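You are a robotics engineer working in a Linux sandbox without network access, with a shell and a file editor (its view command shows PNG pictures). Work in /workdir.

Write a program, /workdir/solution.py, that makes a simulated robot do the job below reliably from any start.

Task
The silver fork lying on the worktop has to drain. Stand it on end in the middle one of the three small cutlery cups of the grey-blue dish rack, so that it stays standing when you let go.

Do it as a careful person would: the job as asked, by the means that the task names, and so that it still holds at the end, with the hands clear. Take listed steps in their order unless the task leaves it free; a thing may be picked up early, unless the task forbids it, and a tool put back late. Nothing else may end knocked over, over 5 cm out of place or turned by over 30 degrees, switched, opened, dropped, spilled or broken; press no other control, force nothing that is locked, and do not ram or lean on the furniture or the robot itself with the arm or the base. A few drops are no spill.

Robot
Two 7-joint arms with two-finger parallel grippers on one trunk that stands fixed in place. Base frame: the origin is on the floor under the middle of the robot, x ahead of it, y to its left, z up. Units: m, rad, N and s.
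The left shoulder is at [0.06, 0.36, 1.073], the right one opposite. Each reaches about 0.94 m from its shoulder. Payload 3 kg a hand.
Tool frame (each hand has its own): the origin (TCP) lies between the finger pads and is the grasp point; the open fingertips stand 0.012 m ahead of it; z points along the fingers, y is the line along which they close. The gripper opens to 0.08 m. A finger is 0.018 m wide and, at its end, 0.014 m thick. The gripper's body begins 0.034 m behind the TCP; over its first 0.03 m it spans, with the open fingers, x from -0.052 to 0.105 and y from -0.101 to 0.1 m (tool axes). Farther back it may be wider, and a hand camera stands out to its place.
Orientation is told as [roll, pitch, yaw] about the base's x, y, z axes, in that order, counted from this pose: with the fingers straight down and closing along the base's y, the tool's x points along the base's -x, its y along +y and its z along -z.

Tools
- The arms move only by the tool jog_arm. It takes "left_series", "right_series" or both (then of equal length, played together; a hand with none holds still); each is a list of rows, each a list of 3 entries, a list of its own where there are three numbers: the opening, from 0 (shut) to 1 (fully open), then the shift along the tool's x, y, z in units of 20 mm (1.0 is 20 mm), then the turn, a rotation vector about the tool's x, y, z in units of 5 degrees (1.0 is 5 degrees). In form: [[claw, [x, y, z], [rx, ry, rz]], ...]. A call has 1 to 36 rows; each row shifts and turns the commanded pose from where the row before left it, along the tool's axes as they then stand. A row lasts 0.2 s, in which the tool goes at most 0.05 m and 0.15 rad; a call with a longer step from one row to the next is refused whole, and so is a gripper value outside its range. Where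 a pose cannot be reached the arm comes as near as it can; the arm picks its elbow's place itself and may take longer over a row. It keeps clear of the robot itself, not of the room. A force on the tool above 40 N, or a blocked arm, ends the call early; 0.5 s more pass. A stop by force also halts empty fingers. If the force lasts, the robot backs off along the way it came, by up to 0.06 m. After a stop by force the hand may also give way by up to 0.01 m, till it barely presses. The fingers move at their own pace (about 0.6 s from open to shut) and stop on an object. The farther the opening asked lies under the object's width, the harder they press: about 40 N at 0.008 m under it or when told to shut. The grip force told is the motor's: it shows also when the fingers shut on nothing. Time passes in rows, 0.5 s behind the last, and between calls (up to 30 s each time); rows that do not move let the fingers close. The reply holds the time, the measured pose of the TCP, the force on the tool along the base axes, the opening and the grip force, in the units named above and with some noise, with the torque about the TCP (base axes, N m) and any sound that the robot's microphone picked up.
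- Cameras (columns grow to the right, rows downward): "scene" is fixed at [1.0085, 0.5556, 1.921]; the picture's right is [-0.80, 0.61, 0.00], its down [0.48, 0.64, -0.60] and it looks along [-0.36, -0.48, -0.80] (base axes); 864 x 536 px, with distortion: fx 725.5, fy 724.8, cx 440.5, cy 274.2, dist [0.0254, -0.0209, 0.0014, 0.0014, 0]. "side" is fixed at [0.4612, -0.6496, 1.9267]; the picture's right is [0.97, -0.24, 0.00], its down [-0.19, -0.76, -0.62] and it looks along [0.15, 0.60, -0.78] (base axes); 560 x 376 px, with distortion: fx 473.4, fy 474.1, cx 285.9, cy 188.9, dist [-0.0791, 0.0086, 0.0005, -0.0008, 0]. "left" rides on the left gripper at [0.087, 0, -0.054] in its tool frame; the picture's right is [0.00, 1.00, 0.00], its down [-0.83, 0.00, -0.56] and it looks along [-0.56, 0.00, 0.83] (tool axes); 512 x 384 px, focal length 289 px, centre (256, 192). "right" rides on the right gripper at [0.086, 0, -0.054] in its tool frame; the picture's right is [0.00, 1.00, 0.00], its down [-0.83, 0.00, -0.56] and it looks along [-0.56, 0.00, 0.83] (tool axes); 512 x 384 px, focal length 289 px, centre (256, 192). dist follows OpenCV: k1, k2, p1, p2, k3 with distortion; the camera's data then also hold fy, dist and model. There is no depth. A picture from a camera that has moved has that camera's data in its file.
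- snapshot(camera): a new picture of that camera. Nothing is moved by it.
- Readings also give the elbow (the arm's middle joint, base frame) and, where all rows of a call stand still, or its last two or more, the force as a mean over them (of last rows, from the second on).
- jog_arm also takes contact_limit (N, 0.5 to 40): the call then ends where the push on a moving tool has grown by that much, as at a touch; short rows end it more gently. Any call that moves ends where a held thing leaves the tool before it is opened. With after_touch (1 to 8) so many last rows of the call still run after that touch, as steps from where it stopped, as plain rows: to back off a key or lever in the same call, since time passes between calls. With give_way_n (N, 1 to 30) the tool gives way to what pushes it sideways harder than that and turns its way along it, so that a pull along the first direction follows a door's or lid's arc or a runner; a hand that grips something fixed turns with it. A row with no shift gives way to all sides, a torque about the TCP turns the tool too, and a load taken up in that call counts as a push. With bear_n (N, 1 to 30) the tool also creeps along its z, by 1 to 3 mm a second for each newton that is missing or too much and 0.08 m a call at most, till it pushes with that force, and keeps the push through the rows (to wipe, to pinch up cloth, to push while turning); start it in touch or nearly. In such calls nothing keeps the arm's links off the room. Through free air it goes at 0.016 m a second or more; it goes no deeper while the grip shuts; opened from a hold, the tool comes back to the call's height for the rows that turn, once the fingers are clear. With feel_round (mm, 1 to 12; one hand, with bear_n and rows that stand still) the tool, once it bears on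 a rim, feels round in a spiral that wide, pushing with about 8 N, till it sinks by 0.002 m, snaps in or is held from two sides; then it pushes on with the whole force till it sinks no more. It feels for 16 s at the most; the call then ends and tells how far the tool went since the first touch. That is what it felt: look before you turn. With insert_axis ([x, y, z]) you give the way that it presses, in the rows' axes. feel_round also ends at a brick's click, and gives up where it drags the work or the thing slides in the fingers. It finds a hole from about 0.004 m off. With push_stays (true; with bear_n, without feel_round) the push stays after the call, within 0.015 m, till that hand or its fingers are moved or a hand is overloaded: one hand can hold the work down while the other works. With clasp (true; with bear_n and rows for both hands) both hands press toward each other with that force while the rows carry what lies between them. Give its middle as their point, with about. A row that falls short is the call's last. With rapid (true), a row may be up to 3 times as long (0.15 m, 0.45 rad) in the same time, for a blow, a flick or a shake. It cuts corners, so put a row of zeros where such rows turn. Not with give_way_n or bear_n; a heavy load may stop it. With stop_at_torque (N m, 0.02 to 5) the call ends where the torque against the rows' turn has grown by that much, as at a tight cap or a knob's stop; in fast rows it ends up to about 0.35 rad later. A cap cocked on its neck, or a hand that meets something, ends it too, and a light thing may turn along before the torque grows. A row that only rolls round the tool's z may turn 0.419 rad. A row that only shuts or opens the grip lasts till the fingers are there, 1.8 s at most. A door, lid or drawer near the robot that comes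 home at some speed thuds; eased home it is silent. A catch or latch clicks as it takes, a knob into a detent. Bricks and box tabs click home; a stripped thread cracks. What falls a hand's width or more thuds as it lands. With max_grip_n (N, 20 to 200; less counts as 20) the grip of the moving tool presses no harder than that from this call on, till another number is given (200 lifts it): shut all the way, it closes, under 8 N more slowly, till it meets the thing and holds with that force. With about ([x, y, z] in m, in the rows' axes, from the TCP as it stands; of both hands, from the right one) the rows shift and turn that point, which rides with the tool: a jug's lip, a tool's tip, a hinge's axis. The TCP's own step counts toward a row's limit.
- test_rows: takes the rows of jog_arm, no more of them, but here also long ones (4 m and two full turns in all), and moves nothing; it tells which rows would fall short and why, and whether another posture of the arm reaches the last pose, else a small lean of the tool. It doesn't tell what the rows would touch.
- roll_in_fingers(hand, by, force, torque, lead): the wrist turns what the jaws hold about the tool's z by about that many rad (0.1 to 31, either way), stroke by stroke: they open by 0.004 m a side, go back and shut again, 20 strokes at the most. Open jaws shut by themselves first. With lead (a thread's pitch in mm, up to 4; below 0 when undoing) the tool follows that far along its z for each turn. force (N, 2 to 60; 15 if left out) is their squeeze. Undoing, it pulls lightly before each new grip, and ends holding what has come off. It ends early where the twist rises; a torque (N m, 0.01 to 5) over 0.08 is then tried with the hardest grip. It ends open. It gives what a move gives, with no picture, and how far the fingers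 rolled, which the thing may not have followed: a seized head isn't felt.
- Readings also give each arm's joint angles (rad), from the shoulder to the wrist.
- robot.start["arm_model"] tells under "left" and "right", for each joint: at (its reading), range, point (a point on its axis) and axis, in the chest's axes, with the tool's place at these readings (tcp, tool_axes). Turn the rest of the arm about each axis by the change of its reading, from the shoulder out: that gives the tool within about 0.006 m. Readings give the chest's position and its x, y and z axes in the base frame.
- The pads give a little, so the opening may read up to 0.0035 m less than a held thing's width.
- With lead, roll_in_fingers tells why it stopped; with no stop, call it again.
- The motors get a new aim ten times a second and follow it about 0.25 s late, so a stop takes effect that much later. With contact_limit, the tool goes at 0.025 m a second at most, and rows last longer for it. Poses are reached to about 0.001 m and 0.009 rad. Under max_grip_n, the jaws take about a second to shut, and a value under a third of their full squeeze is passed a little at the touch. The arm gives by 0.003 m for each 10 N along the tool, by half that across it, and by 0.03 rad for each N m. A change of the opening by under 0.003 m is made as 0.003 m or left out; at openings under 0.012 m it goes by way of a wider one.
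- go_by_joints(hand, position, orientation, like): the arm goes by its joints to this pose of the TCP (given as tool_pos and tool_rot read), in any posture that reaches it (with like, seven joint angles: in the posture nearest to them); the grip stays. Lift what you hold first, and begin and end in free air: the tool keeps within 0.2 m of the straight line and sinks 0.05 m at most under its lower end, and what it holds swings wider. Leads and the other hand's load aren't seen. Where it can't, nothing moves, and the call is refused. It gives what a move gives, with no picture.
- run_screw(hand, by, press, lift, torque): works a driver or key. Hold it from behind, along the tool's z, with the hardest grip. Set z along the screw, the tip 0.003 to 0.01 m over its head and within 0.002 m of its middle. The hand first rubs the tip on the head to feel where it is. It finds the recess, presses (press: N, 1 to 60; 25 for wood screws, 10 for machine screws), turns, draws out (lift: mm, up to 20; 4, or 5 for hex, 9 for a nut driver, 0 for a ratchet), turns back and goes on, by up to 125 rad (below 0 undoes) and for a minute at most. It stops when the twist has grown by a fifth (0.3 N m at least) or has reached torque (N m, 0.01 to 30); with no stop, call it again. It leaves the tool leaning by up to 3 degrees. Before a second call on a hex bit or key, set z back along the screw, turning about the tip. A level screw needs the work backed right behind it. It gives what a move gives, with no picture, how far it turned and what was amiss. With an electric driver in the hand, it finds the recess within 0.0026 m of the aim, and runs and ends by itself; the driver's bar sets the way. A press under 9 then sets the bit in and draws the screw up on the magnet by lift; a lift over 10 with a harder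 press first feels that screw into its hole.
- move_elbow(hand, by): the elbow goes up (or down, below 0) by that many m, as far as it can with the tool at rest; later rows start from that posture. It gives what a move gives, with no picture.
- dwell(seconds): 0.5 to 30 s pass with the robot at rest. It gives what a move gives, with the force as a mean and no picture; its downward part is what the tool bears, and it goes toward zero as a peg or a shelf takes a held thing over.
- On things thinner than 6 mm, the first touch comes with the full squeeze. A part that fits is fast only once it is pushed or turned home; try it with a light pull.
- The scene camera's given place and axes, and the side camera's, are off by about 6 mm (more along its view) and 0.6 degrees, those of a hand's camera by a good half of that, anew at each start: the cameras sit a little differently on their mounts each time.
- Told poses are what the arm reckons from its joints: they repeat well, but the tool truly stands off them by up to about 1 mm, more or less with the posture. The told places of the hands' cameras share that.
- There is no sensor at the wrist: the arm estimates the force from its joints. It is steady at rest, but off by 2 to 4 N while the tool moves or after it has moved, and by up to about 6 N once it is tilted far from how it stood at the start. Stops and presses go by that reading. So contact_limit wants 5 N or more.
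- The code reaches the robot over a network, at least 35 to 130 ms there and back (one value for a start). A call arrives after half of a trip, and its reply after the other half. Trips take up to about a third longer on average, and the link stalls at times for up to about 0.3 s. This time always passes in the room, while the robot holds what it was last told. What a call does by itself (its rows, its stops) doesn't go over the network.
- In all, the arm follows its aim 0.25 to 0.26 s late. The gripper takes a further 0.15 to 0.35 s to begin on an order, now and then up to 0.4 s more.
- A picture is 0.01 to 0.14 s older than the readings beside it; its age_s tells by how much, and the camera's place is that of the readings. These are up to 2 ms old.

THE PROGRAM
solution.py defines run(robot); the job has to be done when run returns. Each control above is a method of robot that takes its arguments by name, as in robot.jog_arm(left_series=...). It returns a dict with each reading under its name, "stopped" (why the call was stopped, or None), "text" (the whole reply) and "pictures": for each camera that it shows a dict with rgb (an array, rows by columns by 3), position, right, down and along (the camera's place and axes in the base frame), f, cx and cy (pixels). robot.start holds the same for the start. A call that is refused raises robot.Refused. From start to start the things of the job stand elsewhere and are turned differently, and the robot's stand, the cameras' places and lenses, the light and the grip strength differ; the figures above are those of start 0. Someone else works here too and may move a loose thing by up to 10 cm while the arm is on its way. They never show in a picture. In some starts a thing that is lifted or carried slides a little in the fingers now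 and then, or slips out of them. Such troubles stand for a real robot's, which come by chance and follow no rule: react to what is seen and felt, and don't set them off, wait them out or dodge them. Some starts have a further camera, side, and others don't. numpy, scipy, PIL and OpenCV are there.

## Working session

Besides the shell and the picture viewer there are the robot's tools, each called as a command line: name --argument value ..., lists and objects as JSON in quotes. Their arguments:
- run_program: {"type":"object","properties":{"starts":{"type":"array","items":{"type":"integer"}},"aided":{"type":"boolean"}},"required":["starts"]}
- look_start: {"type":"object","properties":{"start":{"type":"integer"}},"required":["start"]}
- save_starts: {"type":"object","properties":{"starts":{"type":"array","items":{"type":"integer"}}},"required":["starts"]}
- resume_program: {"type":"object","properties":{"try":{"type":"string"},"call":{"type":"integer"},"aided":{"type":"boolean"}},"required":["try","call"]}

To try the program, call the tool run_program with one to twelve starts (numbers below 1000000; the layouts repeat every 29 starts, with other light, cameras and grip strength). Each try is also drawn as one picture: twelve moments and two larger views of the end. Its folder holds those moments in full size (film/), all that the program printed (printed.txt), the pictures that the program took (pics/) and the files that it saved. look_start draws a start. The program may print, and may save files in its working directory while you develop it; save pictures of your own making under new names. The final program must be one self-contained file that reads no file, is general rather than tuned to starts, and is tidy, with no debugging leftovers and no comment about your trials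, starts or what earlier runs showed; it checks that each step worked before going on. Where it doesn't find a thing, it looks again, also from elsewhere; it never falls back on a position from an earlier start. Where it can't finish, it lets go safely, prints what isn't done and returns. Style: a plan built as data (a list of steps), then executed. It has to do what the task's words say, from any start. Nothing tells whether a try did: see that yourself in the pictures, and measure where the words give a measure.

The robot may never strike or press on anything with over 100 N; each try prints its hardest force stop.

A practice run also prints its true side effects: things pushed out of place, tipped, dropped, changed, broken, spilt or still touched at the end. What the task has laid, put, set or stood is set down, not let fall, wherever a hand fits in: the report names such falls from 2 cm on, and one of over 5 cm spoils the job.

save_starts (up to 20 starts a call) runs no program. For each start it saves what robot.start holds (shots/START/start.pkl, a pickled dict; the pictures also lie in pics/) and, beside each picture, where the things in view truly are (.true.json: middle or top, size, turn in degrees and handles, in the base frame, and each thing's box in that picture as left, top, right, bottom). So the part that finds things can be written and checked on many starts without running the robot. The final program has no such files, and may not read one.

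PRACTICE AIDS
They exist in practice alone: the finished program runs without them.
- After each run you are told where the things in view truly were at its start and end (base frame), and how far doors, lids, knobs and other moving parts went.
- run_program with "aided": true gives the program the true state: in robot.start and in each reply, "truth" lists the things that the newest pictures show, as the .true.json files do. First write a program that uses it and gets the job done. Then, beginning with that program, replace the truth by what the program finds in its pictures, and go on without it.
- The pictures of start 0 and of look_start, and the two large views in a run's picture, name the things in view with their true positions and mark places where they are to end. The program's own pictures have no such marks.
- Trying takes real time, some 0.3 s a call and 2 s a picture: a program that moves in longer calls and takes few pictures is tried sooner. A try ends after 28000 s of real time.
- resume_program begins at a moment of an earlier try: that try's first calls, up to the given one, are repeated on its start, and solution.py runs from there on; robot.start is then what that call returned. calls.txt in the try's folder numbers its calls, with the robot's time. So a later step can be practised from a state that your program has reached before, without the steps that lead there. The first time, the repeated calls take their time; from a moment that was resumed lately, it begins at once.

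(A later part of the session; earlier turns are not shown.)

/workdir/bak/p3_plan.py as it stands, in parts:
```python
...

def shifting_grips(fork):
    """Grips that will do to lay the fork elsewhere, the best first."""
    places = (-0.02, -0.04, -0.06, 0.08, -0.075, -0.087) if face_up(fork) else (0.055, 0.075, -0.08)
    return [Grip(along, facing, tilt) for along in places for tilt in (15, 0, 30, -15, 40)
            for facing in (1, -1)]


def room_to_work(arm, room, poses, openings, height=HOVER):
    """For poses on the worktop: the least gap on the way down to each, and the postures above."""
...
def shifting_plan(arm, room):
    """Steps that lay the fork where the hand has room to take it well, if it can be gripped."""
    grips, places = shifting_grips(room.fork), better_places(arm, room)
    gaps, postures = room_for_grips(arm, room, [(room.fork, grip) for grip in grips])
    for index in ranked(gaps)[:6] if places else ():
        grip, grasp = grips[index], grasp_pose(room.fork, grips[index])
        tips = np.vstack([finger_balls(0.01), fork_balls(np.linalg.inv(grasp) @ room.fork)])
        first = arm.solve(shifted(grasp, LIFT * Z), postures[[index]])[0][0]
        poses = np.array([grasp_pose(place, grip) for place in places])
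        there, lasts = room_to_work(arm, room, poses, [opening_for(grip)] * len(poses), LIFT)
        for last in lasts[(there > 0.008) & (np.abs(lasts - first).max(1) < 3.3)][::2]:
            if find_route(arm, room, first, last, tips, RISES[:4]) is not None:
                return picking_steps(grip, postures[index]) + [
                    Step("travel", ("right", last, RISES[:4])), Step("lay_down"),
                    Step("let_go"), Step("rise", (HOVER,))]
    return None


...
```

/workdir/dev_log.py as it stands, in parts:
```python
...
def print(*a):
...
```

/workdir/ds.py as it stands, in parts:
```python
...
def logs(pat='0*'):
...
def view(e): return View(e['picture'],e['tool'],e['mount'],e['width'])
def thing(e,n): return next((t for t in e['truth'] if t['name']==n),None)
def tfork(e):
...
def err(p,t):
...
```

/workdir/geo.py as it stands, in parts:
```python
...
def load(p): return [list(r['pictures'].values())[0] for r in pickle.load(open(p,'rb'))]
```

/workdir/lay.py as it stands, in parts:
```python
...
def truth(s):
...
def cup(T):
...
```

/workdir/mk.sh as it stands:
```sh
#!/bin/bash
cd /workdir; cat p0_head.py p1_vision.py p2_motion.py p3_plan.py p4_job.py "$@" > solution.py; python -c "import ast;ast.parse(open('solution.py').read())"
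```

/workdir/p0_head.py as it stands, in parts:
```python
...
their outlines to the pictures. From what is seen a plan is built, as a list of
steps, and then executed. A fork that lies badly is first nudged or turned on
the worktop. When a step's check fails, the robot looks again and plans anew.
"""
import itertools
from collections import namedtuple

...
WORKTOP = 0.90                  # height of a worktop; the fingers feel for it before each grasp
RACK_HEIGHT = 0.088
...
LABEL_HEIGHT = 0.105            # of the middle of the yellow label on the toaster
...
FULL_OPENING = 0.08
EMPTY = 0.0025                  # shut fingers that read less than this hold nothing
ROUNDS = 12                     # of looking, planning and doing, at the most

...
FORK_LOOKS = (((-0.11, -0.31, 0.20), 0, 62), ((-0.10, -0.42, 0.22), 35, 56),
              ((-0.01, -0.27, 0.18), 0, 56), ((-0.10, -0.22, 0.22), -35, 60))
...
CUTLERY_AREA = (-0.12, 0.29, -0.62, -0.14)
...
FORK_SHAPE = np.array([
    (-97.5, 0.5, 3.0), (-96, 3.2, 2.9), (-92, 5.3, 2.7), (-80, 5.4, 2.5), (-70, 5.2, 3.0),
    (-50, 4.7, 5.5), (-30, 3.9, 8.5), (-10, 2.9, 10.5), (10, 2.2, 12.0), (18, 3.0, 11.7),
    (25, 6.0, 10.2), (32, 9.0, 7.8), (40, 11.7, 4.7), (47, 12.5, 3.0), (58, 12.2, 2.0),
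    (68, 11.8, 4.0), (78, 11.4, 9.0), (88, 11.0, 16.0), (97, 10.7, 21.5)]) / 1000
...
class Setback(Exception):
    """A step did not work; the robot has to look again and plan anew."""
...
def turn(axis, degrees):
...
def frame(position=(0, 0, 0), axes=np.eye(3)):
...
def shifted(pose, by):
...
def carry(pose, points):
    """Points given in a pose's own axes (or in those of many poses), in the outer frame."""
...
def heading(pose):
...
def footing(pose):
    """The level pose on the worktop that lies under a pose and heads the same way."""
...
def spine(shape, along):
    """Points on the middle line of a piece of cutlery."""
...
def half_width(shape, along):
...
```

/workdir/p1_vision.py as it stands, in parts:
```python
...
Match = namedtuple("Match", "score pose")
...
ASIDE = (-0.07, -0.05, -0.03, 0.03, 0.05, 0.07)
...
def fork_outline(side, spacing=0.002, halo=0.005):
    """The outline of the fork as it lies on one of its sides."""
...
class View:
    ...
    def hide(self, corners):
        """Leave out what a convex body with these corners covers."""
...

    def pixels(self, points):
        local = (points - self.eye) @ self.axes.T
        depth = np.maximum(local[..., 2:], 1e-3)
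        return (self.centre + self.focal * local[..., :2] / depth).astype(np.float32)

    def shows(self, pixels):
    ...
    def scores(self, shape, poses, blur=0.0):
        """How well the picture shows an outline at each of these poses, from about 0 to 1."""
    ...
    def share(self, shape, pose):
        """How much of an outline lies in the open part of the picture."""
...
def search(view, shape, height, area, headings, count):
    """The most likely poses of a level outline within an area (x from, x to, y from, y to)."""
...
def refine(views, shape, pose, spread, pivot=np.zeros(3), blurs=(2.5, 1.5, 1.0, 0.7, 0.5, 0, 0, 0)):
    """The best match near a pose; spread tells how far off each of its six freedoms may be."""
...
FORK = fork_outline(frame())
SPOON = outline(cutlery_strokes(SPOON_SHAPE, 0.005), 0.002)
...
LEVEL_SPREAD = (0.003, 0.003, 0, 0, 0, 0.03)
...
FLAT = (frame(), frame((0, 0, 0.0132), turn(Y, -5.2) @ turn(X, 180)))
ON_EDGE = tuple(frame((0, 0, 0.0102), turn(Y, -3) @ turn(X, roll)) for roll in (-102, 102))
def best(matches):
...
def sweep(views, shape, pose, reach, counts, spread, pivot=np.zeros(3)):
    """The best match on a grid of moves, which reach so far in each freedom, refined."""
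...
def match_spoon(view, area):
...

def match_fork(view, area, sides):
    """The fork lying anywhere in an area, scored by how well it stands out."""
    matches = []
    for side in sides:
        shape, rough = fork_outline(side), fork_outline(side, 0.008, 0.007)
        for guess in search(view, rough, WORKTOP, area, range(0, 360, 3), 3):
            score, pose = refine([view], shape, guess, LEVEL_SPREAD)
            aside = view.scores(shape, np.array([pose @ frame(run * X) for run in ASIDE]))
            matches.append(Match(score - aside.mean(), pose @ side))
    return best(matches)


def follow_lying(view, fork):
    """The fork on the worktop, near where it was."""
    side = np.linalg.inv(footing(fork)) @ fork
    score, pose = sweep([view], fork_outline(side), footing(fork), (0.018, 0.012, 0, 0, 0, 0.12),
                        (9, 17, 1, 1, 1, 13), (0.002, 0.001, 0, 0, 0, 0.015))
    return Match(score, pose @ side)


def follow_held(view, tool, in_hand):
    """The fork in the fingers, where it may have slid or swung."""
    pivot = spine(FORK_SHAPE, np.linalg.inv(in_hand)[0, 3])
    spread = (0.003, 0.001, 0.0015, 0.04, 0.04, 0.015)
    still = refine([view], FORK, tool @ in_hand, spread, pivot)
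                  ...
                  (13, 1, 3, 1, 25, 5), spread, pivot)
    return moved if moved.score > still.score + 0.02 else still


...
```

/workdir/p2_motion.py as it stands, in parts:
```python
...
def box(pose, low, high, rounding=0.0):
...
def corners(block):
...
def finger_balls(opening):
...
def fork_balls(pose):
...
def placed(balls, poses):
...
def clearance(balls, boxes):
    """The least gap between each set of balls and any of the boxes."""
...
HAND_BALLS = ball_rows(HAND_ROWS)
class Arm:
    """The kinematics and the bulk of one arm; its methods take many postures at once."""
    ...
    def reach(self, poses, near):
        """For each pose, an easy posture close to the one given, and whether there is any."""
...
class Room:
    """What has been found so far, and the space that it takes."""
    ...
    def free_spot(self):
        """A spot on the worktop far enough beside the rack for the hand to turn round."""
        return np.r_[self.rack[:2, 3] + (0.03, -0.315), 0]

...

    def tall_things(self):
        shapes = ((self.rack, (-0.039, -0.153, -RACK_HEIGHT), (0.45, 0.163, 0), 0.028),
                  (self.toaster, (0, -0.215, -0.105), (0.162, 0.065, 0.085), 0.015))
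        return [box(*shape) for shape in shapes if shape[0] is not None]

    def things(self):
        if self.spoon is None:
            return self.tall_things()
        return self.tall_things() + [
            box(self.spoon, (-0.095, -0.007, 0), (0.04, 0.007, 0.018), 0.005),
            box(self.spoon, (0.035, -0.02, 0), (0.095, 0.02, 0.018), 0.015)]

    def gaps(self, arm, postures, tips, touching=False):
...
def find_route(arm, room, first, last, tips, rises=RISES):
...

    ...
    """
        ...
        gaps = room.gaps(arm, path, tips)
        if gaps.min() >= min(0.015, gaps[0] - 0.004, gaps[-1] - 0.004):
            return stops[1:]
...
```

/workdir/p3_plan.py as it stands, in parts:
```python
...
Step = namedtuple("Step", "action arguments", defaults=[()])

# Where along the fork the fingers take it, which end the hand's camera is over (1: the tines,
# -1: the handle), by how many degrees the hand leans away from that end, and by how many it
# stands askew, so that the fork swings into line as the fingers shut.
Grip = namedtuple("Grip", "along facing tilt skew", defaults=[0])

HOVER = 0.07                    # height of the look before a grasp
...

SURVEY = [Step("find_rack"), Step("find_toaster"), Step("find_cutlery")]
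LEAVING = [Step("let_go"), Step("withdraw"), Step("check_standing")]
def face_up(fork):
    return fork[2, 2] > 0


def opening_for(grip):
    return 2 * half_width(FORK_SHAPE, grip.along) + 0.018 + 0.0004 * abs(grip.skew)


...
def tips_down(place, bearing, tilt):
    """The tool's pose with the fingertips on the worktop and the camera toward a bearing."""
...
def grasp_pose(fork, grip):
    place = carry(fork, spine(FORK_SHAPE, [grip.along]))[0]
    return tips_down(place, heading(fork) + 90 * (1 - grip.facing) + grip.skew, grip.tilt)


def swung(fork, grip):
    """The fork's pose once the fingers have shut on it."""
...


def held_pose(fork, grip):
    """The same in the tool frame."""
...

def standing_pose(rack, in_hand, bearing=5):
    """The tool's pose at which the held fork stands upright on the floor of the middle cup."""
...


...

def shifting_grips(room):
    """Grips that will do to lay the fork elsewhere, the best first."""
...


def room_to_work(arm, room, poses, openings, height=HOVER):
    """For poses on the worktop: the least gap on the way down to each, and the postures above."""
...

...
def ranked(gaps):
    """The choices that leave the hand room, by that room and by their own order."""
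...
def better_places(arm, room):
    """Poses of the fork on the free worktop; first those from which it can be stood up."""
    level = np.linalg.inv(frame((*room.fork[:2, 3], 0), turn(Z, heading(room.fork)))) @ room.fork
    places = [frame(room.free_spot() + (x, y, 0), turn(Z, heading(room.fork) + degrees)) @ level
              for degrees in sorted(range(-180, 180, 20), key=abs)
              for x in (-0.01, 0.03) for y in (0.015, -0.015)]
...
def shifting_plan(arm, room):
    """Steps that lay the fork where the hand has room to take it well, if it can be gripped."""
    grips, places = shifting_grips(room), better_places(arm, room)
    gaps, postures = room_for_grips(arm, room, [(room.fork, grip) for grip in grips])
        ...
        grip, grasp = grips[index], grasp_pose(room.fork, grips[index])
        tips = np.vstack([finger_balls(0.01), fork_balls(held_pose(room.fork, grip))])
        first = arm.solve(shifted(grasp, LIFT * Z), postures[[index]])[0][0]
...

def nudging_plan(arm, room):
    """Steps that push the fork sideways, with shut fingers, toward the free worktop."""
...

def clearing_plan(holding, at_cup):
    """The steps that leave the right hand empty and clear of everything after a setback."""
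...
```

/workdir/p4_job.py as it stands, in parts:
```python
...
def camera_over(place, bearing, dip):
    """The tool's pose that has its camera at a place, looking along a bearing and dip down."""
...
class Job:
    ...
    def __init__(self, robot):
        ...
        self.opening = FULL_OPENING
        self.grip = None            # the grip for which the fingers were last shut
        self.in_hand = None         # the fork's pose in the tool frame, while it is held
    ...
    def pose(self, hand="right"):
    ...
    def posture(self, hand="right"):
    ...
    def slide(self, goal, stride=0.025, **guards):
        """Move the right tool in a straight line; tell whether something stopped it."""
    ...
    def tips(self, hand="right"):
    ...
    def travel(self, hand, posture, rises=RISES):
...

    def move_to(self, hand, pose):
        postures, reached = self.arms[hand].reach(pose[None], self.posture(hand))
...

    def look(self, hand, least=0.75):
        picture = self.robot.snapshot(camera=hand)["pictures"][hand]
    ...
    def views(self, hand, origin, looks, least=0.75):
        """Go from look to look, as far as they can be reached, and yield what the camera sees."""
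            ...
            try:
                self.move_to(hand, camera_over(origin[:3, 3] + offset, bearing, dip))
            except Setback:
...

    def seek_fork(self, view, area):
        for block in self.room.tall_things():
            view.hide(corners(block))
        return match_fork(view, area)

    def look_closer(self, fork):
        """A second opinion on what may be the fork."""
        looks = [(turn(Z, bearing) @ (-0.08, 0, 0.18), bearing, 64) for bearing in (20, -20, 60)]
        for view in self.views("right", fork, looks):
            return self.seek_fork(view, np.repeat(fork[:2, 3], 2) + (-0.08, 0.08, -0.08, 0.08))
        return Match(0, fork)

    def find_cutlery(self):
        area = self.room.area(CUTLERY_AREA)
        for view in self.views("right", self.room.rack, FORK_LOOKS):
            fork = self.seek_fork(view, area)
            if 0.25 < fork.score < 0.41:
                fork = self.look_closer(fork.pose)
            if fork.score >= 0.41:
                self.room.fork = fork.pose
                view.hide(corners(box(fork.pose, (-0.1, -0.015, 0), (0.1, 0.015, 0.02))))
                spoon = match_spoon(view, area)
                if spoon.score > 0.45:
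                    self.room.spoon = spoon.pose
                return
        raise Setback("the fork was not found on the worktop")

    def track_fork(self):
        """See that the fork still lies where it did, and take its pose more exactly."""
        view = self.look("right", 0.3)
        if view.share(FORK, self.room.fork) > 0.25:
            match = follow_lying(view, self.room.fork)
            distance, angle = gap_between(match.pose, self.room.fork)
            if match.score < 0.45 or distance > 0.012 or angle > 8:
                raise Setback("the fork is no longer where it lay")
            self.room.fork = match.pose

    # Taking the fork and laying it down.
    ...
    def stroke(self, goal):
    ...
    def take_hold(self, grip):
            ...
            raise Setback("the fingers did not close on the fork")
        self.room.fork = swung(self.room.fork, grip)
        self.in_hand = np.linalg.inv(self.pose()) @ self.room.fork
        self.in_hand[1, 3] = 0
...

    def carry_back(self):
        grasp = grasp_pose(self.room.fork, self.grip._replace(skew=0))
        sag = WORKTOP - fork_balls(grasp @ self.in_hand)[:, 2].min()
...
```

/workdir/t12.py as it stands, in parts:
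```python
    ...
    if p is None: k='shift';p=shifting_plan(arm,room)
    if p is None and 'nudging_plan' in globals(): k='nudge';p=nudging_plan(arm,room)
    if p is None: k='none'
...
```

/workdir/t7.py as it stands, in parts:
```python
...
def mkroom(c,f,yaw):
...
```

```bash
cd /workdir && cat ds.py; cat t7.py; cat t16.py; cat > t20.py <<'EOF'
from ds import *
from multiprocessing import Pool
cv2.setNumThreads(1)
def spoon_there(v,pose):
    return max(sweep([v],SPOON,footing(pose)@frame(axes=turn(Z,a)),(0.012,0.004,0,0,0,0.04),(7,5,1,1,1,5),LEVEL_SPREAD).score for a in (0,180))
def work(a):
    n,k,e=a;v=view(e);F=tfork(e);room=Room();room.rack=e['room']['rack'];room.toaster=shifted(room.rack,(.152,-.4465,.017))
    for b in room.tall_things()+[box(room.rack,(-.06,-.187,-RACK_HEIGHT),(.45,0,.004-RACK_HEIGHT))]: v.hide(corners(b))
    area=room.area(CUTLERY_AREA)
    m=match_fork(v,area,FLAT);sh=v.share(FORK,F);raw=v.scores(FORK,m.pose[None])[0];sp=spoon_there(v,m.pose)
    v.hide(carry(F, list(itertools.product((-0.1, 0.1), (-0.015, 0.015), (0, 0.02)))))
    f=match_fork(v,area,FLAT+ON_EDGE);fraw=v.scores(FORK,f.pose[None])[0];fsp=spoon_there(v,f.pose)
    return '%s %d share %.2f  %.2f raw %.2f sp %.2f %s %s | false %.2f raw %.2f sp %.2f zz %.1f at %s'%(n,k,sh,m.score,raw,sp,err(m.pose,F),'DOWN' if m.pose[2,2]<0 else '',f.score,fraw,fsp,f.pose[2,2],((f.pose[:2,3]-room.rack[:2,3])*100).round())
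A=[]
for n,L in logs():
    c=0
    for k,e in enumerate(L):
        if e['action'] in('survey','find_cutlery') and tfork(e) is not None and e['picture']['along'][2]<-.75:
            c+=1
            if c<=(5 if 'start15' in n else 4 if 'start49' in n else 2): A.append((n,k,e))
with Pool(2) as p: print('\n'.join(p.map(work,A)))
EOF
./mk.sh; time python t20.py
```

```text
import pickle,glob,time,sys
exec(''.join(open(f).read() for f in ('p0_head.py','p1_vision.py','p2_motion.py','p3_plan.py')))
np.set_printoptions(precision=1,suppress=True,linewidth=200)
from mont import mont
def logs(pat='0*'):
    for f in sorted(glob.glob(f'runs/{pat}/log.pkl')):
        if int(f[5:8])>=8:
            L=pickle.load(open(f,'rb'))
            if L and 'mount' not in L[0]:
                import json
                M={}
                for h in HANDS:
                    j=json.load(open(f.replace('log.pkl',f'pics/000_{h}.json')));j['rgb']=cv2.imread(f.replace('log.pkl',f'pics/000_{h}.png'))[...,::-1].copy()
                    M[h]=j
                s=int(f.split('start')[1].split('/')[0]);d=pickle.load(open(f'shots/{s}/start.pkl','rb'))
                M={h:camera_mount(d['pictures'][h],frame(d[h+'_tool_pos'],Rotation.from_euler('xyz',d[h+'_tool_rot']).as_matrix()@FINGERS_DOWN)) for h in HANDS}
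                for e in L: e['mount']=M[e['hand']]
                pickle.dump(L,open(f,'wb'))
            yield f.split('/')[1],L
def view(e): return View(e['picture'],e['tool'],e['mount'],e['width'])
def thing(e,n): return next((t for t in e['truth'] if t['name']==n),None)
def tfork(e):
    f=thing(e,'fork');return None if f is None else frame((*f['centre'][:2],.9),turn(Z,f['yaw']))
def surveys(pat='0*'):
    for n,L in logs(pat):
        k=0
        while k<len(L):
            if L[k]['action']=='survey':
                j=k
                while j<len(L) and L[j]['action']=='survey': j+=1
                yield n,k,L[k:j];k=j
            else: k+=1
def err(p,t):
    d=np.linalg.inv(t)@p;return np.r_[d[:2,3]*1e3,heading(d)]
def draw(v,items,scale=1,gamma=.7):
    im=cv2.resize((255*(v.rgb[...,::-1]/255.)**gamma).astype(np.uint8),None,fx=scale,fy=scale,interpolation=cv2.INTER_CUBIC)
    for shape,pose,col in items:
        for u in (v.pixels(carry(pose,shape.points[shape.weights>0]))+.5)*scale:
            if abs(u).max()<5000: cv2.circle(im,tuple(u.astype(int)),0 if scale<2 else 1,col,-1)
    return im
import pickle,time,sys
exec(''.join(open(f).read() for f in ('p0_head.py','p1_vision.py','p2_motion.py','p3_plan.py')))
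from lay import truth,cup
np.set_printoptions(precision=2,suppress=True,linewidth=200)
def mkroom(c,f,yaw):
    room=Room();room.rack=frame(c+[0,0,.085]);room.toaster=frame(c*[1,1,0]+[.152,-.4465,1.005]);room.spoon=frame(c*[1,1,0]+[.022,-.476,.9])
    room.fork=frame((*f[:2],.9),turn(Z,yaw));return room
if __name__=='__main__':
  for s in range(29):
    d=pickle.load(open(f'shots/{s}/start.pkl','rb'));T=truth(s);c=cup(T);t=time.time()
    arm=Arm(d,'right');room=mkroom(c,T['fork']['centre'],T['fork']['yaw'])
    p=standing_plan(arm,room);k='direct'
    if p is None: p=shifting_plan(arm,room);k='shift'
    if p is None: print(s,'NONE',time.time()-t);continue
    g=p[2].arguments[0];q=p[1].arguments[1];gap=room_for_grips(arm,room,[(room.fork,g)])[0]
    txt=''
    if k=='direct':
        ih=np.linalg.inv(grasp_pose(room.fork,g))@room.fork;S=standing_pose(room.rack,ih);H=shifted(S,.11*Z)
        q0=arm.solve(shifted(grasp_pose(room.fork,g),LIFT*Z),q[None])[0][0]
        qh,ok=arm.reach(H[None],q0);qs,ok2=arm.solve(S,qh,40);tips=np.vstack([finger_balls(.01),fork_balls(ih)])
        r=find_route(arm,room,q0,qh[0],tips)
        txt=f'{qh[0]} {qs[0]-qh[0]} {ok} {ok2} gap {room.gaps(arm,qs,finger_balls(.03))*1e3} legs {None if r is None else len(r)}'
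    else:
        P=arm.forward(p[8].arguments[1][None])[0][0];ih=held_pose(room.fork,g);F=P@ih;txt=f'to {F[:2,3]-c[:2]} {heading(F):.0f}'
    print(s,T['fork']['yaw'],k,tuple(g),gap*1e3,q,txt,'%.1fs'%(time.time()-t))
exec(open('t7.py').read().split("if __name__")[0])
import glob
for fn in sys.argv[1:]:
  for s,f,yaw in pickle.load(open(fn,'rb')):
    d=pickle.load(open(f'shots/{s}/start.pkl','rb'));T=truth(s);c=cup(T);room=mkroom(c,f,yaw);arm=Arm(d,'right')
    G=shifting_grips(room);gaps,_=room_for_grips(arm,room,[(room.fork,g) for g in G])
    P=np.array([grasp_pose(room.fork,g) for g in G]);hg=clearance(placed(HAND_BALLS,P),room.things()+room.fixtures())
    t=time.time();p=shifting_plan(arm,room);k='shift'
    if p is None: p=nudging_plan(arm,room);k='nudge' if p else 'NONE'
    print(s,c[:2],(f-c)[:2].round(3)*100,round(yaw),k,'bestgap %.1f'%(gaps.max()*1e3),tuple(G[gaps.argmax()]),'handonly %.1f'%(hg.max()*1e3),tuple(G[hg.argmax()]),'forkgap %.0f'%(clearance(fork_balls(room.fork),room.things())*1e3),'%.1fs'%(time.time()-t))
008_start13 3 share 1.00  0.57 raw 0.77 sp 0.51 [-3.1  0.3  0.1]  | false 0.35 raw 0.29 sp 0.08 zz -0.2 at [ -8. -36.]
008_start13 4 share 1.00  0.50 raw 0.69 sp 0.49 [-3.5 -1.1 -0.3]  | false 0.51 raw 0.31 sp 0.65 zz -0.2 at [  2. -49.]
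008_start2 3 share 1.00  0.59 raw 0.77 sp 0.47 [-0.5 -0.6 -0.6]  | false 0.35 raw 0.35 sp 0.60 zz -0.2 at [  3. -50.]
008_start2 4 share 0.80  0.63 raw 0.80 sp 0.55 [-0.7 -0.8  0.2]  | false 0.51 raw 0.33 sp 0.09 zz -0.2 at [  2. -49.]
008_start4 3 share 1.00  0.58 raw 0.72 sp 0.51 [-0.6 -1.  -0.2]  | false 0.36 raw 0.27 sp 0.55 zz -0.2 at [  4. -47.]
008_start4 4 share 1.00  0.49 raw 0.60 sp 0.47 [ 0.1 -1.5 -0.2]  | false 0.54 raw 0.35 sp 0.66 zz -0.2 at [  3. -49.]
009_start32 3 share 1.00  0.56 raw 0.70 sp 0.49 [-0.1 -1.3 -0.1]  | false 0.32 raw 0.27 sp 0.06 zz -0.2 at [ -8. -29.]
009_start32 4 share 1.00  0.37 raw 0.46 sp 0.50 [-0.3 -2.6 -0.4]  | false 0.62 raw 0.39 sp 0.08 zz -0.2 at [  2. -49.]
009_start34 3 share 0.97  0.52 raw 0.66 sp 0.61 [0.5 2.  0. ]  | false 0.34 raw 0.29 sp 0.57 zz -0.2 at [  2. -47.]
009_start34 4 share 0.97  0.39 raw 0.49 sp 0.51 [-0.6  3.  -0.8]  | false 0.54 raw 0.32 sp 0.08 zz -0.2 at [  3. -49.]
009_start37 3 share 0.94  0.66 raw 0.82 sp 0.52 [0.9 1.7 0.2]  | false 0.46 raw 0.34 sp 0.11 zz -0.2 at [-12. -48.]
009_start37 4 share 0.94  0.50 raw 0.61 sp 0.45 [1.2 4.1 0.2]  | false 0.54 raw 0.33 sp 0.06 zz -0.2 at [  3. -50.]
009_start38 3 share 1.00  0.53 raw 0.68 sp 0.49 [ 0.5 -0.7  1.2]  | false 0.49 raw 0.37 sp 0.13 zz -0.2 at [-12. -48.]
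009_start38 4 share 1.00  0.61 raw 0.76 sp 0.49 [1.2 0.3 0.6]  | false 0.51 raw 0.43 sp 0.21 zz -0.2 at [  3. -47.]
009_start40 3 share 1.00  0.50 raw 0.63 sp 0.48 [-1.6 -0.  -0.5]  | false 0.31 raw 0.25 sp 0.07 zz -0.2 at [ -8. -50.]
009_start40 4 share 1.00  0.41 raw 0.49 sp 0.45 [-1.9  0.2  0.3]  | false 0.52 raw 0.34 sp 0.08 zz -0.2 at [  2. -49.]
009_start45 3 share 1.00  0.51 raw 0.62 sp 0.49 [-2.2  0.3 -0.1]  | false 0.37 raw 0.32 sp 0.47 zz -0.2 at [  3. -49.]
009_start45 4 share 1.00  0.54 raw 0.64 sp 0.50 [-2.  -0.5 -0.2]  | false 0.51 raw 0.32 sp 0.06 zz -0.2 at [  2. -49.]
009_start49 3 share 1.00  0.47 raw 0.56 sp 0.45 [-1.4  1.3 -0.4]  | false 0.33 raw 0.27 sp 0.57 zz -0.2 at [  4. -47.]
009_start49 4 share 1.00  0.36 raw 0.43 sp 0.45 [-0.7  1.1  0.7]  | false 0.50 raw 0.31 sp 0.08 zz -0.2 at [  2. -50.]
009_start49 11 share 1.00  0.36 raw 0.44 sp 0.47 [-3.2  2.   0.8]  | false 0.29 raw 0.25 sp 0.06 zz -0.2 at [ -8. -16.]
009_start49 12 share 0.95  0.38 raw 0.49 sp 0.52 [-1.4  3.   0.8]  | false 0.46 raw 0.27 sp 0.09 zz -0.2 at [  3. -49.]
009_start55 3 share 1.00  0.67 raw 0.80 sp 0.57 [-1.5 -0.6  0.1]  | false 0.40 raw 0.29 sp 0.08 zz -0.2 at [-12. -50.]
009_start55 4 share 0.99  0.52 raw 0.66 sp 0.56 [-1.2 -1.4  0.9]  | false 0.57 raw 0.37 sp 0.71 zz -0.2 at [  2. -49.]
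012_start0 2 share 1.00  0.51 raw 0.68 sp 0.48 [-0.9  1.6  0.2]  | false 0.34 raw 0.29 sp 0.07 zz -0.2 at [ -8. -29.]
012_start15 2 share 1.00  0.44 raw 0.47 sp 0.41 [ 1.5  0.3 -0.7]  | false 0.35 raw 0.31 sp 0.61 zz -0.2 at [  3. -50.]
012_start15 3 share 1.00  0.50 raw 0.52 sp 0.36 [-0.1  2.3 -0.5]  | false 0.53 raw 0.34 sp 0.07 zz -0.2 at [  2. -49.]
012_start15 4 share 1.00  0.45 raw 0.50 sp 0.33 [ 1.4  0.2 -0.8]  | false 0.41 raw 0.27 sp 0.06 zz -0.2 at [ 29. -30.]
012_start15 5 share 1.00  0.35 raw 0.39 sp 0.35 [ 3.  -0.5  0.9]  | false 0.43 raw 0.29 sp 0.17 zz -0.2 at [-11. -48.]
012_start15 7 share 1.00  0.45 raw 0.48 sp 0.34 [ 1.3  1.1 -1. ]  | false 0.34 raw 0.28 sp 0.61 zz -0.2 at [  4. -47.]
012_start27 2 share 1.00  0.43 raw 0.53 sp 0.52 [-0.7  2.3  0.2]  | false 0.29 raw 0.25 sp 0.04 zz -0.2 at [ -8. -54.]
012_start27 3 share 1.00  0.59 raw 0.75 sp 0.46 [-0.4  0.8 -0.2]  | false 0.25 raw 0.19 sp 0.04 zz -0.2 at [ 19. -48.]
012_start7 2 share 0.85  0.48 raw 0.63 sp 0.33 [-1.6 -0.7 -0.2]  | false 0.36 raw 0.26 sp 0.09 zz -0.2 at [-12. -48.]
013_start1 2 share 1.00  0.61 raw 0.78 sp 0.46 [-0.3 -0.2  0.1]  | false 0.39 raw 0.32 sp 0.59 zz -0.2 at [  4. -47.]
013_start1 6 share 1.00  0.59 raw 0.73 sp 0.49 [ 0.1 -0.5  0.7]  | false 0.38 raw 0.31 sp 0.60 zz -0.2 at [  4. -47.]
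013_start10 2 share 1.00  0.61 raw 0.74 sp 0.48 [-0.9  0.2  0.1]  | false 0.35 raw 0.28 sp 0.58 zz -0.2 at [  4. -47.]
013_start10 8 share 1.00  0.60 raw 0.73 sp 0.47 [-1.1 -0.   1. ]  | false 0.34 raw 0.27 sp 0.58 zz -0.2 at [  4. -47.]
013_start12 2 share 1.00  0.56 raw 0.71 sp 0.48 [-3.9  1.1  0.1]  | false 0.36 raw 0.28 sp 0.61 zz -0.2 at [  4. -47.]
013_start14 2 share 1.00  0.64 raw 0.78 sp 0.52 [-0.5 -2.6  1. ]  | false 0.44 raw 0.36 sp 0.09 zz -0.2 at [ -8. -33.]
013_start15 2 share 1.00  0.43 raw 0.45 sp 0.42 [ 1.9  0.5 -0.6]  | false 0.34 raw 0.25 sp 0.08 zz -0.2 at [-12. -49.]
013_start15 7 share 1.00  0.44 raw 0.49 sp 0.35 [1.9 1.5 0.7]  | false 0.32 raw 0.27 sp 0.62 zz -0.2 at [  4. -47.]
013_start15 13 share 1.00  0.66 raw 0.81 sp 0.51 [-0.1  0.3 -0.1]  | false 0.32 raw 0.26 sp 0.59 zz -0.2 at [  4. -47.]
013_start16 2 share 1.00  0.62 raw 0.74 sp 0.54 [-0.4 -0.8 -0.9]  | false 0.38 raw 0.30 sp 0.11 zz -0.2 at [-12. -49.]
013_start16 5 share 0.84  0.55 raw 0.65 sp 0.49 [ 0.4 -1.3 -0.9]  | false 0.37 raw 0.35 sp 0.60 zz -0.2 at [  3. -49.]
013_start17 2 share 1.00  0.54 raw 0.71 sp 0.45 [-1.1 -1.2 -0.2] DOWN | false 0.34 raw 0.27 sp 0.60 zz -0.2 at [  3. -47.]
013_start17 7 share 1.00  0.55 raw 0.72 sp 0.44 [-2.8 -0.9 -0.3] DOWN | false 0.37 raw 0.29 sp 0.08 zz -0.2 at [-12. -49.]
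013_start19 2 share 1.00  0.61 raw 0.72 sp 0.53 [ 1.   0.  -0.7]  | false 0.36 raw 0.31 sp 0.08 zz -0.2 at [ -7. -14.]
013_start19 5 share 1.00  0.63 raw 0.79 sp 0.53 [-0.1 -0.9 -1. ]  | false 0.35 raw 0.30 sp 0.08 zz -0.2 at [ -7. -14.]
013_start24 2 share 1.00  0.56 raw 0.71 sp 0.53 [-1.2 -1.  -0. ]  | false 0.42 raw 0.36 sp 0.10 zz -0.2 at [ -7. -14.]
013_start24 6 share 1.00  0.57 raw 0.72 sp 0.52 [-0.4 -1.   0. ]  | false 0.44 raw 0.39 sp 0.56 zz -0.2 at [  3. -50.]
013_start3 2 share 1.00  0.35 raw 0.44 sp 0.37 [-0.9  0.1  0.5]  | false 0.37 raw 0.32 sp 0.09 zz -0.2 at [  2. -50.]
013_start3 3 share 1.00  0.46 raw 0.63 sp 0.38 [-2.6  0.1 -0.2]  | false 0.37 raw 0.15 sp 0.05 zz -0.2 at [-11. -19.]
013_start5 2 share 0.97  0.48 raw 0.61 sp 0.59 [-0.9  1.6  0.1]  | false 0.35 raw 0.31 sp 0.61 zz -0.2 at [  4. -47.]
013_start5 8 share 1.00  0.65 raw 0.77 sp 0.51 [-0.8  1.6  0.2]  | false 0.35 raw 0.29 sp 0.59 zz -0.2 at [  4. -47.]
013_start6 2 share 1.00  0.50 raw 0.66 sp 0.43 [ 0.  -0.2  0.4]  | false 0.47 raw 0.36 sp 0.10 zz -0.2 at [-12. -50.]
real	8m38.371s
user	15m17.759s
sys	0m40.928s
```

```bash
cd /workdir && cat t19.py; cat > t21.py <<'EOF'
from ds import *
from multiprocessing import Pool
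cv2.setNumThreads(1)
def mf(view,area,sides):
    out=[]
    for side in sides:
        shape, rough = fork_outline(side), fork_outline(side, 0.008, 0.007)
        for guess in search(view, rough, WORKTOP, area, range(0, 360, 3), 3):
            score, pose = refine([view], shape, guess, LEVEL_SPREAD)
            aside = view.scores(shape, np.array([pose @ frame(run * X) for run in ASIDE]))
            out.append((score-aside.clip(0).mean(),score,aside.mean(),pose))
    return max(out,key=lambda o:o[0])
def work(a):
    n,k,e=a;v=view(e);F=tfork(e);room=Room();room.rack=e['room']['rack'];room.toaster=shifted(room.rack,(.152,-.4465,.017));room.spoon=shifted(room.rack,(.022,-.476,-.088))
    for b in room.things()+[box(room.rack,(-.06,-.187,-RACK_HEIGHT),(.45,0,.004-RACK_HEIGHT))]: v.hide(corners(b))
    area=room.area(CUTLERY_AREA);t=time.time()
    m=mf(v,area,ON_EDGE);t=time.time()-t
    v.hide(carry(F, list(itertools.product((-0.1, 0.1), (-0.025, 0.025), (0, 0.025)))))
    f=mf(v,area,ON_EDGE)
    return '%s %d %s %.1fs %.2f raw %.2f aside %.2f %s | false %.2f raw %.2f aside %.2f at %s'%(n,k,thing(e,'fork').get('foot_top_z'),t,*m[:3],err(m[3],F),*f[:3],((f[3][:2,3]-room.rack[:2,3])*100).round())
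A=[]
for n,L in logs('013*'):
    c=0
    for k,e in enumerate(L):
        if e['action'] in('survey','find_cutlery') and tfork(e) is not None and e['picture']['along'][2]<-.75:
            c+=1
            if (c<=1 and n[-1] in '46') or ('start16' in n and c<=10): A.append((n,k,e))
with Pool(2) as p: print('\n'.join(p.map(work,A)))
EOF
time python t21.py
```

```text
from ds import *
L=pickle.load(open('runs/013_start16/log.pkl','rb'))
F=tfork(L[10]);vs=[view(L[k]) for k in (10,12,13)]
ims=[]
for side in ON_EDGE:
    ms=[follow_lying(v,F@side) for v in vs];print([round(m.score,2) for m in ms])
    sh=fork_outline(side)
    m=refine(vs,sh,footing(ms[0].pose),(.002,.002,.002,.08,.02,.02));P=m.pose@side;S=np.linalg.inv(footing(P))@P
    print('%.2f'%m.score,S[:3,3]*1e3,Rotation.from_matrix(S[:3,:3]).as_euler('xyz',degrees=True))
    for v in vs:
        im=draw(v,[(sh,m.pose,(0,255,0))],3);c=(v.pixels(P[None,:3,3])[0]*3).astype(int);im=cv2.copyMakeBorder(im,250,250,250,250,0);ims.append(im[c[1]+50:c[1]+450,c[0]:c[0]+500])
cv2.imwrite('v/a.png',mont(ims,3))
for k in (10,12,13,11):
    v=view(L[k]);room=Room();room.rack=L[k]['room']['rack'];room.toaster=L[k]['room']['toaster']
    for b in room.tall_things(): v.hide(corners(b))
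    for sides in (FLAT,ON_EDGE):
        m=match_fork(v,room.area(CUTLERY_AREA),sides);print(k,'%.2f'%m.score,err(m.pose,F),m.pose[2,1])
013_start14 2 [0.9, 0.922] 7.0s 0.40 raw 0.41 aside -0.01 [ 25.3 -26.  153.1] | false 0.41 raw 0.41 aside -0.03 at [ -8. -33.]
013_start16 2 [0.9, 0.922] 6.5s 0.58 raw 0.69 aside 0.11 [ 0.7 -8.2 -2.5] | false 0.36 raw 0.38 aside -0.00 at [-12. -49.]
013_start16 5 [0.9, 0.922] 6.6s 0.58 raw 0.66 aside 0.08 [ 0.9 -9.4 -3.3] | false 0.35 raw 0.36 aside -0.03 at [ -7. -16.]
013_start16 10 [0.89, 0.928] 6.7s 0.55 raw 0.64 aside 0.09 [ 1.7 14.5  0.5] | false 0.33 raw 0.33 aside -0.04 at [ -8. -54.]
013_start16 11 [0.89, 0.928] 6.0s 0.64 raw 0.74 aside 0.09 [-1.2 13.8  0.2] | false 0.24 raw 0.24 aside -0.01 at [-11. -52.]
013_start16 12 [0.89, 0.928] 5.9s 0.62 raw 0.67 aside 0.04 [-3.6 13.5  2.2] | false 0.37 raw 0.37 aside -0.04 at [ -7. -21.]
013_start16 13 [0.89, 0.928] 5.9s 0.41 raw 0.43 aside -0.02 [ 305.4  -56.3 -157.5] | false 0.41 raw 0.43 aside -0.02 at [-11. -48.]
013_start16 15 [0.89, 0.928] 6.1s 0.54 raw 0.61 aside 0.07 [ 2.3 14.6  0.5] | false 0.36 raw 0.37 aside -0.02 at [ -8. -16.]
013_start16 16 [0.89, 0.928] 6.8s 0.63 raw 0.73 aside 0.10 [-1.2 13.5  0.1] | false 0.24 raw 0.24 aside -0.00 at [-11. -51.]
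013_start16 17 [0.89, 0.928] 7.3s 0.65 raw 0.71 aside 0.06 [ 0.8 15.3 -0. ] | false 0.38 raw 0.38 aside -0.04 at [ -7. -20.]
013_start16 18 [0.89, 0.928] 6.8s 0.63 raw 0.72 aside 0.09 [-0.3 13.7  0. ] | false 0.35 raw 0.35 aside -0.01 at [ -7. -34.]
013_start24 2 [0.9, 0.922] 6.6s 0.49 raw 0.63 aside 0.14 [-9.1  9.   5.9] | false 0.39 raw 0.39 aside -0.03 at [ -7. -14.]
013_start6 2 [0.9, 0.922] 6.9s 0.44 raw 0.45 aside -0.02 [-183.4 -250.2   85. ] | false 0.44 raw 0.45 aside -0.02 at [-12. -50.]
real	1m34.323s
user	2m37.773s
sys	0m6.300s
```

```bash
cd /workdir && cp p*.py bak/ && python - <<'EOF'
import re
def sub(f,a,b,n=1):
    s=open(f).read(); assert s.count(a)>=1,(f,a); assert n==0 or s.count(a)==n,(f,a,s.count(a)); open(f,'w').write(s.replace(a,b))
def between(f,a,b,new):
    s=open(f).read(); i=s.index(a); j=s.index(b,i) if b else len(s); open(f,'w').write(s[:i]+new+s[j:])
# p0
sub('p0_head.py','import itertools\n','import copy\nimport itertools\n')
sub('p0_head.py','first nudged or turned on','first drawn aside or turned on')
sub('p0_head.py','ROUNDS = 12 ','SURE = 0.41                     # the score from which a match counts as the fork\nROUNDS = 12 ')
# p1
sub('p1_vision.py','''    def pixels(self, points):''','''    def without(self, blocks):
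        """The same view, less what these boxes cover."""
        view = copy.copy(self)
        view.free = self.free.copy()
        for block in blocks:
            view.hide(corners(block))
        return view

    def pixels(self, points):''')
between('p1_vision.py','def match_fork','def follow_lying','''def match_fork(view, area, sides):
    """The fork anywhere in an area, scored by how well it stands out and differs from a spoon."""
    matches = []
    for side in sides:
        shape, rough = fork_outline(side), fork_outline(side, 0.008, 0.007)
        for guess in search(view, rough, WORKTOP, area, range(0, 360, 3), 3):
            score, pose = refine([view], shape, guess, LEVEL_SPREAD)
            aside = view.scores(shape, np.array([pose @ frame(run * X) for run in ASIDE]))
            rival = refine([view], SPOON, pose, (0.008, 0.002, 0, 0, 0, 0.03), blurs=(2, 1, 0))
            score -= aside.clip(0).mean() + max(0, rival.score - score)
            matches.append(Match(score, pose @ side))
    return best(matches)


''')
sub('p1_vision.py','still.score + 0.02 else','still.score + 0.05 else')
# p2
sub('p2_motion.py','''    def tall_things(self):
        shapes = ((self.rack, (-0.039, -0.153, -RACK_HEIGHT), (0.45, 0.163, 0), 0.028),
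                  (self.toaster, (0, -0.215, -0.105), (0.162, 0.065, 0.085), 0.015))
        return [box(*shape) for shape in shapes if shape[0] is not None]

    def things(self):
        if self.spoon is None:
            return self.tall_things()
        return self.tall_things() + [
            box(self.spoon, (-0.095, -0.007, 0), (0.04, 0.007, 0.018), 0.005),
            box(self.spoon, (0.035, -0.02, 0), (0.095, 0.02, 0.018), 0.015)]
''','''    def sink_rim(self):
        return box(footing(self.rack), (-0.06, -0.187, 0), (0.45, 0.2, 0.004))

    def things(self):
        shapes = ((self.rack, (-0.039, -0.153, -RACK_HEIGHT), (0.45, 0.163, 0), 0.028),
                  (self.toaster, (0, -0.215, -LABEL_HEIGHT), (0.162, 0.065, 0.085), 0.015),
                  (self.spoon, (-0.095, -0.007, 0), (0.04, 0.007, 0.018), 0.005),
                  (self.spoon, (0.035, -0.02, 0), (0.095, 0.02, 0.018), 0.015))
        return [box(*shape) for shape in shapes if shape[0] is not None]
''')
sub('p2_motion.py',"        if gaps.min() >= min(0.015, gaps[0] - 0.004, gaps[-1] - 0.004):","        if gaps.min() >= min(0.015, gaps[0] - 0.004, max(gaps[-1], 0.004) - 0.004):")
# p3
between('p3_plan.py','# Where along the fork','HOVER','''# Where along the fork the fingers take it, which end the hand's camera is over (1: the tines,
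# -1: the handle), and by how many degrees the hand leans away from that end.
Grip = namedtuple("Grip", "along facing tilt")

''')
sub('p3_plan.py','SURVEY = [Step("find_rack"), Step("find_toaster"), Step("find_cutlery")]','SURVEY = [Step("open_to", (FULL_OPENING,)), Step("find_rack"), Step("find_toaster"),\n          Step("find_cutlery")]')
sub('p3_plan.py','''    return fork[2, 2] > 0
''','''    return fork[2, 2] > 0.5


def on_edge(fork):
    return abs(fork[2, 2]) < 0.5
''')
sub('p3_plan.py',' + 0.0004 * abs(grip.skew)','')
sub('p3_plan.py',' + grip.skew, grip.tilt)',', grip.tilt)')
between('p3_plan.py','def swung','def standing_pose','''def pressing_pose(fork, along, bearing, tilt):
    """The tool's pose at which the lowest edge of the shut fingertips lies on the fork."""
    point = carry(fork, spine(FORK_SHAPE, [along]))[0]
    point[2] += half_width(FORK_SHAPE, along) * abs(fork[2, 1])
    axes = tips_down(point, heading(fork) + bearing, tilt)[:3, :3]
    return frame(point - axes @ (-0.009 * np.sign(tilt), 0, 0.012), axes)


''')
between('p3_plan.py','def shifting_grips','def room_to_work','''def shifting_grips(fork):
    """Grips that will do to lay the fork elsewhere, the best first."""
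    places = (-0.02, -0.04, -0.06, 0.08, -0.075) if face_up(fork) else (0.055, 0.075, -0.08)
    return [Grip(along, facing, tilt)
            for along in places for tilt in (15, 0, 30, -15, 40) for facing in (1, -1)]


''')
sub('p3_plan.py','shifting_grips(room), better','shifting_grips(room.fork), better')
sub('p3_plan.py','fork_balls(held_pose(room.fork, grip))','fork_balls(np.linalg.inv(grasp) @ room.fork)')
sub('p3_plan.py','grip._replace(skew=0)','grip')
sub('p3_plan.py','''    level = np.linalg.inv(frame((*room.fork[:2, 3], 0), turn(Z, heading(room.fork)))) @ room.fork
    places = [frame(room.free_spot() + (x, y, 0), turn(Z, heading(room.fork) + degrees)) @ level
''','''    side = np.linalg.inv(footing(room.fork)) @ room.fork
    places = [frame(room.free_spot() + (x, y, 0), turn(Z, heading(room.fork) + degrees)) @ side
''')
sub('p2_motion.py','(0.03, -0.315), 0]','(0.03, -0.315), WORKTOP]')
between('p3_plan.py','def nudging_plan','def clearing_plan','''def helpful_draws(room):
    """Free, straight moves of the fork over the worktop; first those that make room for a grip."""
    fork, things = room.fork, room.things()
    if on_edge(fork):
        return [sign * 0.03 * fork[:3, 2] * (X + Y) for sign in (-1, 1)]
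    grasps = np.array([grasp_pose(fork, grip) for grip in shifting_grips(fork)])
    hand = np.vstack([HAND_BALLS, finger_balls(0.035)])
    draws = []
    for length, bearing in itertools.product((0.035, 0.07, 0.11), range(0, 360, 20)):
        way = turn(Z, bearing) @ X * length
        gaps = [clearance(fork_balls(shifted(fork, share * way)), things + [room.sink_rim()])
                for share in np.linspace(0, 1, 9)]
        if min(gaps) > min(gaps[0] - 0.001, 0.005):
            ease = clearance(placed(hand, shifted(grasps, way)), things).max()
            off = np.linalg.norm(fork[:3, 3] + way - room.free_spot())
            draws.append((min(ease, 0.015) - 0.1 * off, way))
    return [way for _, way in sorted(draws, key=lambda draw: -draw[0])]


def drawing_plan(arm, room):
    """Steps that put the shut fingers on the fork and draw it along the worktop."""
    places = (0.05,) if on_edge(room.fork) else (-0.05, -0.03, -0.07, 0.045, -0.005)
    touches = list(itertools.product(places, range(0, 360, 30), (15, 30, 0, 45)))
    poses = np.array([pressing_pose(room.fork, *touch) for touch in touches])
    gaps, postures = room_to_work(arm, room, poses, [0] * len(poses))
    choices = ranked(gaps)[:24]
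    for way in helpful_draws(room)[:12] if choices else ():
        there, lasts = room_to_work(arm, room, shifted(poses[choices], way), [0] * len(choices))
        for index, gap, last in zip(choices, there, lasts):
            if gap > 0.004 and np.abs(last - postures[index]).max() < 0.8:
                return [Step("open_to", (0,)), Step("travel", ("right", postures[index])),
                        Step("press_on", touches[index]), Step("draw", (way,)), Step("lift_clear")]
    return None


def handling_plan(arm, room):
    """The steps that stand the fork up, or else those that bring it to where that can be done."""
    gripping = () if on_edge(room.fork) else (standing_plan, shifting_plan)
    for planner in (*gripping, drawing_plan):
        plan = planner(arm, room)
        if plan is not None:
            return plan
    raise Setback("the hand has no room at the fork")


''')
# p4
between('p4_job.py','    def move_to','    def look(','''    def move_to(self, hand, pose, margin=0.0):
        arm = self.arms[hand]
        postures, reached = arm.reach(pose[None], self.posture(hand))
        if not reached[0] or self.room.gaps(arm, postures, self.tips(hand))[0] < margin:
            raise Setback("a pose is out of reach")
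        self.travel(hand, postures[0])

''')
sub('p4_job.py','camera_over(origin[:3, 3] + offset, bearing, dip))','camera_over(origin[:3, 3] + offset, bearing, dip), 0.015)')
between('p4_job.py','    def seek_fork','    def track_fork','''    def seek_fork(self, view, area):
        """The best match of the fork; on edge it is only sought with the spoon left out."""
        view = view.without(self.room.things() + [self.room.sink_rim()])
        match = match_fork(view, area, FLAT)
        if match.score >= SURE or self.room.spoon is None:
            return match
        score, pose = match_fork(view, area, ON_EDGE)
        return best([match, Match(0.8 * score, pose)])

    def look_closer(self, fork):
        """A second opinion on a match, from its side, where the fork's arch shows."""
        looks = [(turn(Z, bearing) @ offset, bearing, 62)
                 for offset in ((-0.09, 0, 0.18), (-0.12, 0, 0.25))
                 for bearing in (0, 30, -30, 60, -60, 85, -85)
                 if abs(np.sin(np.radians(bearing - heading(fork.pose)))) > 0.7]
        for view in self.views("right", fork.pose, looks):
            return self.seek_fork(view, np.repeat(fork.pose[:2, 3], 2) + (-0.1, 0.1, -0.1, 0.1))
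        return fork

    def find_cutlery(self):
        area = self.room.area(CUTLERY_AREA)
        for view in self.views("right", self.room.rack, FORK_LOOKS):
            fork = self.seek_fork(view, area)
            _, across, up = carry(np.linalg.inv(footing(fork.pose)), [view.eye])[0]
            plain = fork.score >= SURE and face_up(fork.pose) and abs(across) > 0.2 * up
            if fork.score > 0.2 and not plain:
                fork = self.look_closer(fork)
            if fork.score >= SURE:
                self.room.fork = fork.pose
                place = box(fork.pose, (-0.1, -0.015, 0), (0.1, 0.015, 0.02))
                spoon = match_spoon(view.without([place]), area)
                if spoon.score > 0.4:
                    self.room.spoon = spoon.pose
                return
        raise Setback("the fork was not found on the worktop")

''')
sub('p4_job.py','''        self.room.fork = swung(self.room.fork, grip)
''','')
sub('p4_job.py','self.grip._replace(skew=0)','self.grip')
sub('p4_job.py','''    def carry_back(self):''','''    def press_on(self, *touch):
        self.track_fork()
        goal = pressing_pose(self.room.fork, *touch)
        self.stroke(shifted(goal, 0.006 * Z))
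        self.slide(shifted(goal, -0.003 * Z), 0.001, contact_limit=5)

    def draw(self, way):
        self.slide(shifted(self.pose(), way), 0.005, bear_n=6)

    def carry_back(self):''')
EOF
sed -i "s/'nudging_plan' in globals(): k='nudge';p=nudging_plan/True: k='nudge';p=drawing_plan/" t12.py
(time python t12.py 1 150) > o1.txt 2>&1 & (time python t12.py 2 150) > o2.txt 2>&1; wait; cat o1.txt o2.txt
```

```text
{'direct': 88, 'shift': 53, 'nudge': 9}

real	1m15.333s
user	1m10.605s
sys	0m0.443s
{'shift': 66, 'direct': 70, 'nudge': 12, 'none': 2}

real	1m28.720s
user	1m24.191s
sys	0m0.491s
```

```bash
cd /workdir && cat > t16.py <<'EOF'
exec(open('t7.py').read().split("if __name__")[0])
for fn in sys.argv[1:]:
  for s,f,yaw in pickle.load(open(fn,'rb')):
    d=pickle.load(open(f'shots/{s}/start.pkl','rb'));T=truth(s);c=cup(T);room=mkroom(c,f,yaw);arm=Arm(d,'right')
    txt='';t=time.time()
    for k in range(5):
        try: p=handling_plan(arm,room)
        except Setback: txt+=' NONE (%d draws)'%len(helpful_draws(room));break
        if p[2].action=='press_on':
            w=p[3].arguments[0];txt+=f' draw{p[2].arguments}{(w[:2]*100).round()}';room.fork=shifted(room.fork,w)
        else: txt+=' '+('direct' if p[-1].action=='check_standing' else 'shift');break
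    print(s,c[:2],(f-c)[:2].round(3)*100,round(yaw),txt,'%.1fs'%(time.time()-t))
EOF
python t16.py v/bad1.pkl > o1.txt & python t16.py v/bad2.pkl > o2.txt; wait; cat o1.txt o2.txt
```

```text
6 [0.75 0.18] [ 11.4 -20.9] -14  draw(-0.03, 90, 45)[ -6. -10.] direct 1.0s
7 [0.7  0.18] [ 18.2 -26.8] 37  draw(-0.05, 270, 30)[-10.  -4.] direct 1.9s
16 [0.7  0.23] [ 14.3 -31.6] -112  draw(-0.03, 90, 30)[-11.   0.] shift 2.4s
3 [0.65 0.23] [  5.4 -21. ] -6  draw(-0.03, 60, 45)[ -2. -11.] direct 1.2s
11 [0.65 0.23] [ 10. -23.] -22  draw(-0.03, 90, 30)[ -6. -10.] direct 1.2s
6 [0.75 0.18] [ 10.6 -20. ] -17  draw(-0.03, 90, 45)[ -6. -10.] direct 1.0s
6 [0.75 0.18] [ 10.4 -22.7] -6  draw(-0.03, 90, 30)[-8. -7.] direct 1.2s
6 [0.75 0.18] [  9.4 -25.3] -7  draw(-0.05, 90, 30)[-5. -4.] direct 1.9s
19 [0.7  0.13] [  4.2 -43.2] -171  draw(0.045, 60, 0)[-2. 11.] shift 2.9s
6 [0.75 0.18] [  9.3 -20.7] -7  draw(-0.03, 90, 45)[ -6. -10.] direct 1.1s
15 [0.65 0.23] [ 28.2 -27.6] -160  NONE (35 draws) 1.5s
20 [0.7  0.18] [ 15.3 -24.8] 155  draw(0.045, 270, 30)[-10.  -4.] shift 2.8s
3 [0.65 0.23] [  4.3 -22.4] -5  draw(-0.05, 240, 0)[ -2. -11.] direct 1.3s
6 [0.75 0.18] [  7.7 -23.4] -8  draw(-0.05, 120, 30)[ -6. -10.] direct 1.4s
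6 [0.75 0.18] [ 14.  -26.2] -16  draw(-0.05, 60, 30)[-10.  -4.] direct 1.9s
24 [0.65 0.18] [  8.  -25.6] 175  draw(-0.05, 60, 0)[-5. -4.] direct 2.3s
6 [0.75 0.18] [ 16.7 -26. ] -15  draw(-0.05, 60, 30)[-10.  -4.] direct 1.7s
15 [0.65 0.23] [ 24.2 -30.2] -174  draw(0.045, 150, 45)[-11.   0.] shift 2.2s
20 [0.7  0.18] [ 14.6 -21.3] 156  draw(-0.005, 270, 45)[-8. -7.] shift 1.9s
15 [0.65 0.23] [ 24.6 -33.6] -173  NONE (34 draws) 0.9s
17 [0.75 0.23] [  6.2 -25. ] -10  draw(-0.05, 60, 30)[-4. -6.] direct 1.7s
11 [0.65 0.23] [  8.  -23.3] -18  draw(-0.03, 90, 30)[ -6. -10.] direct 1.4s
3 [0.65 0.23] [  4.1 -18.6] -7  draw(-0.03, 60, 45)[ -2. -11.] direct 1.1s
```

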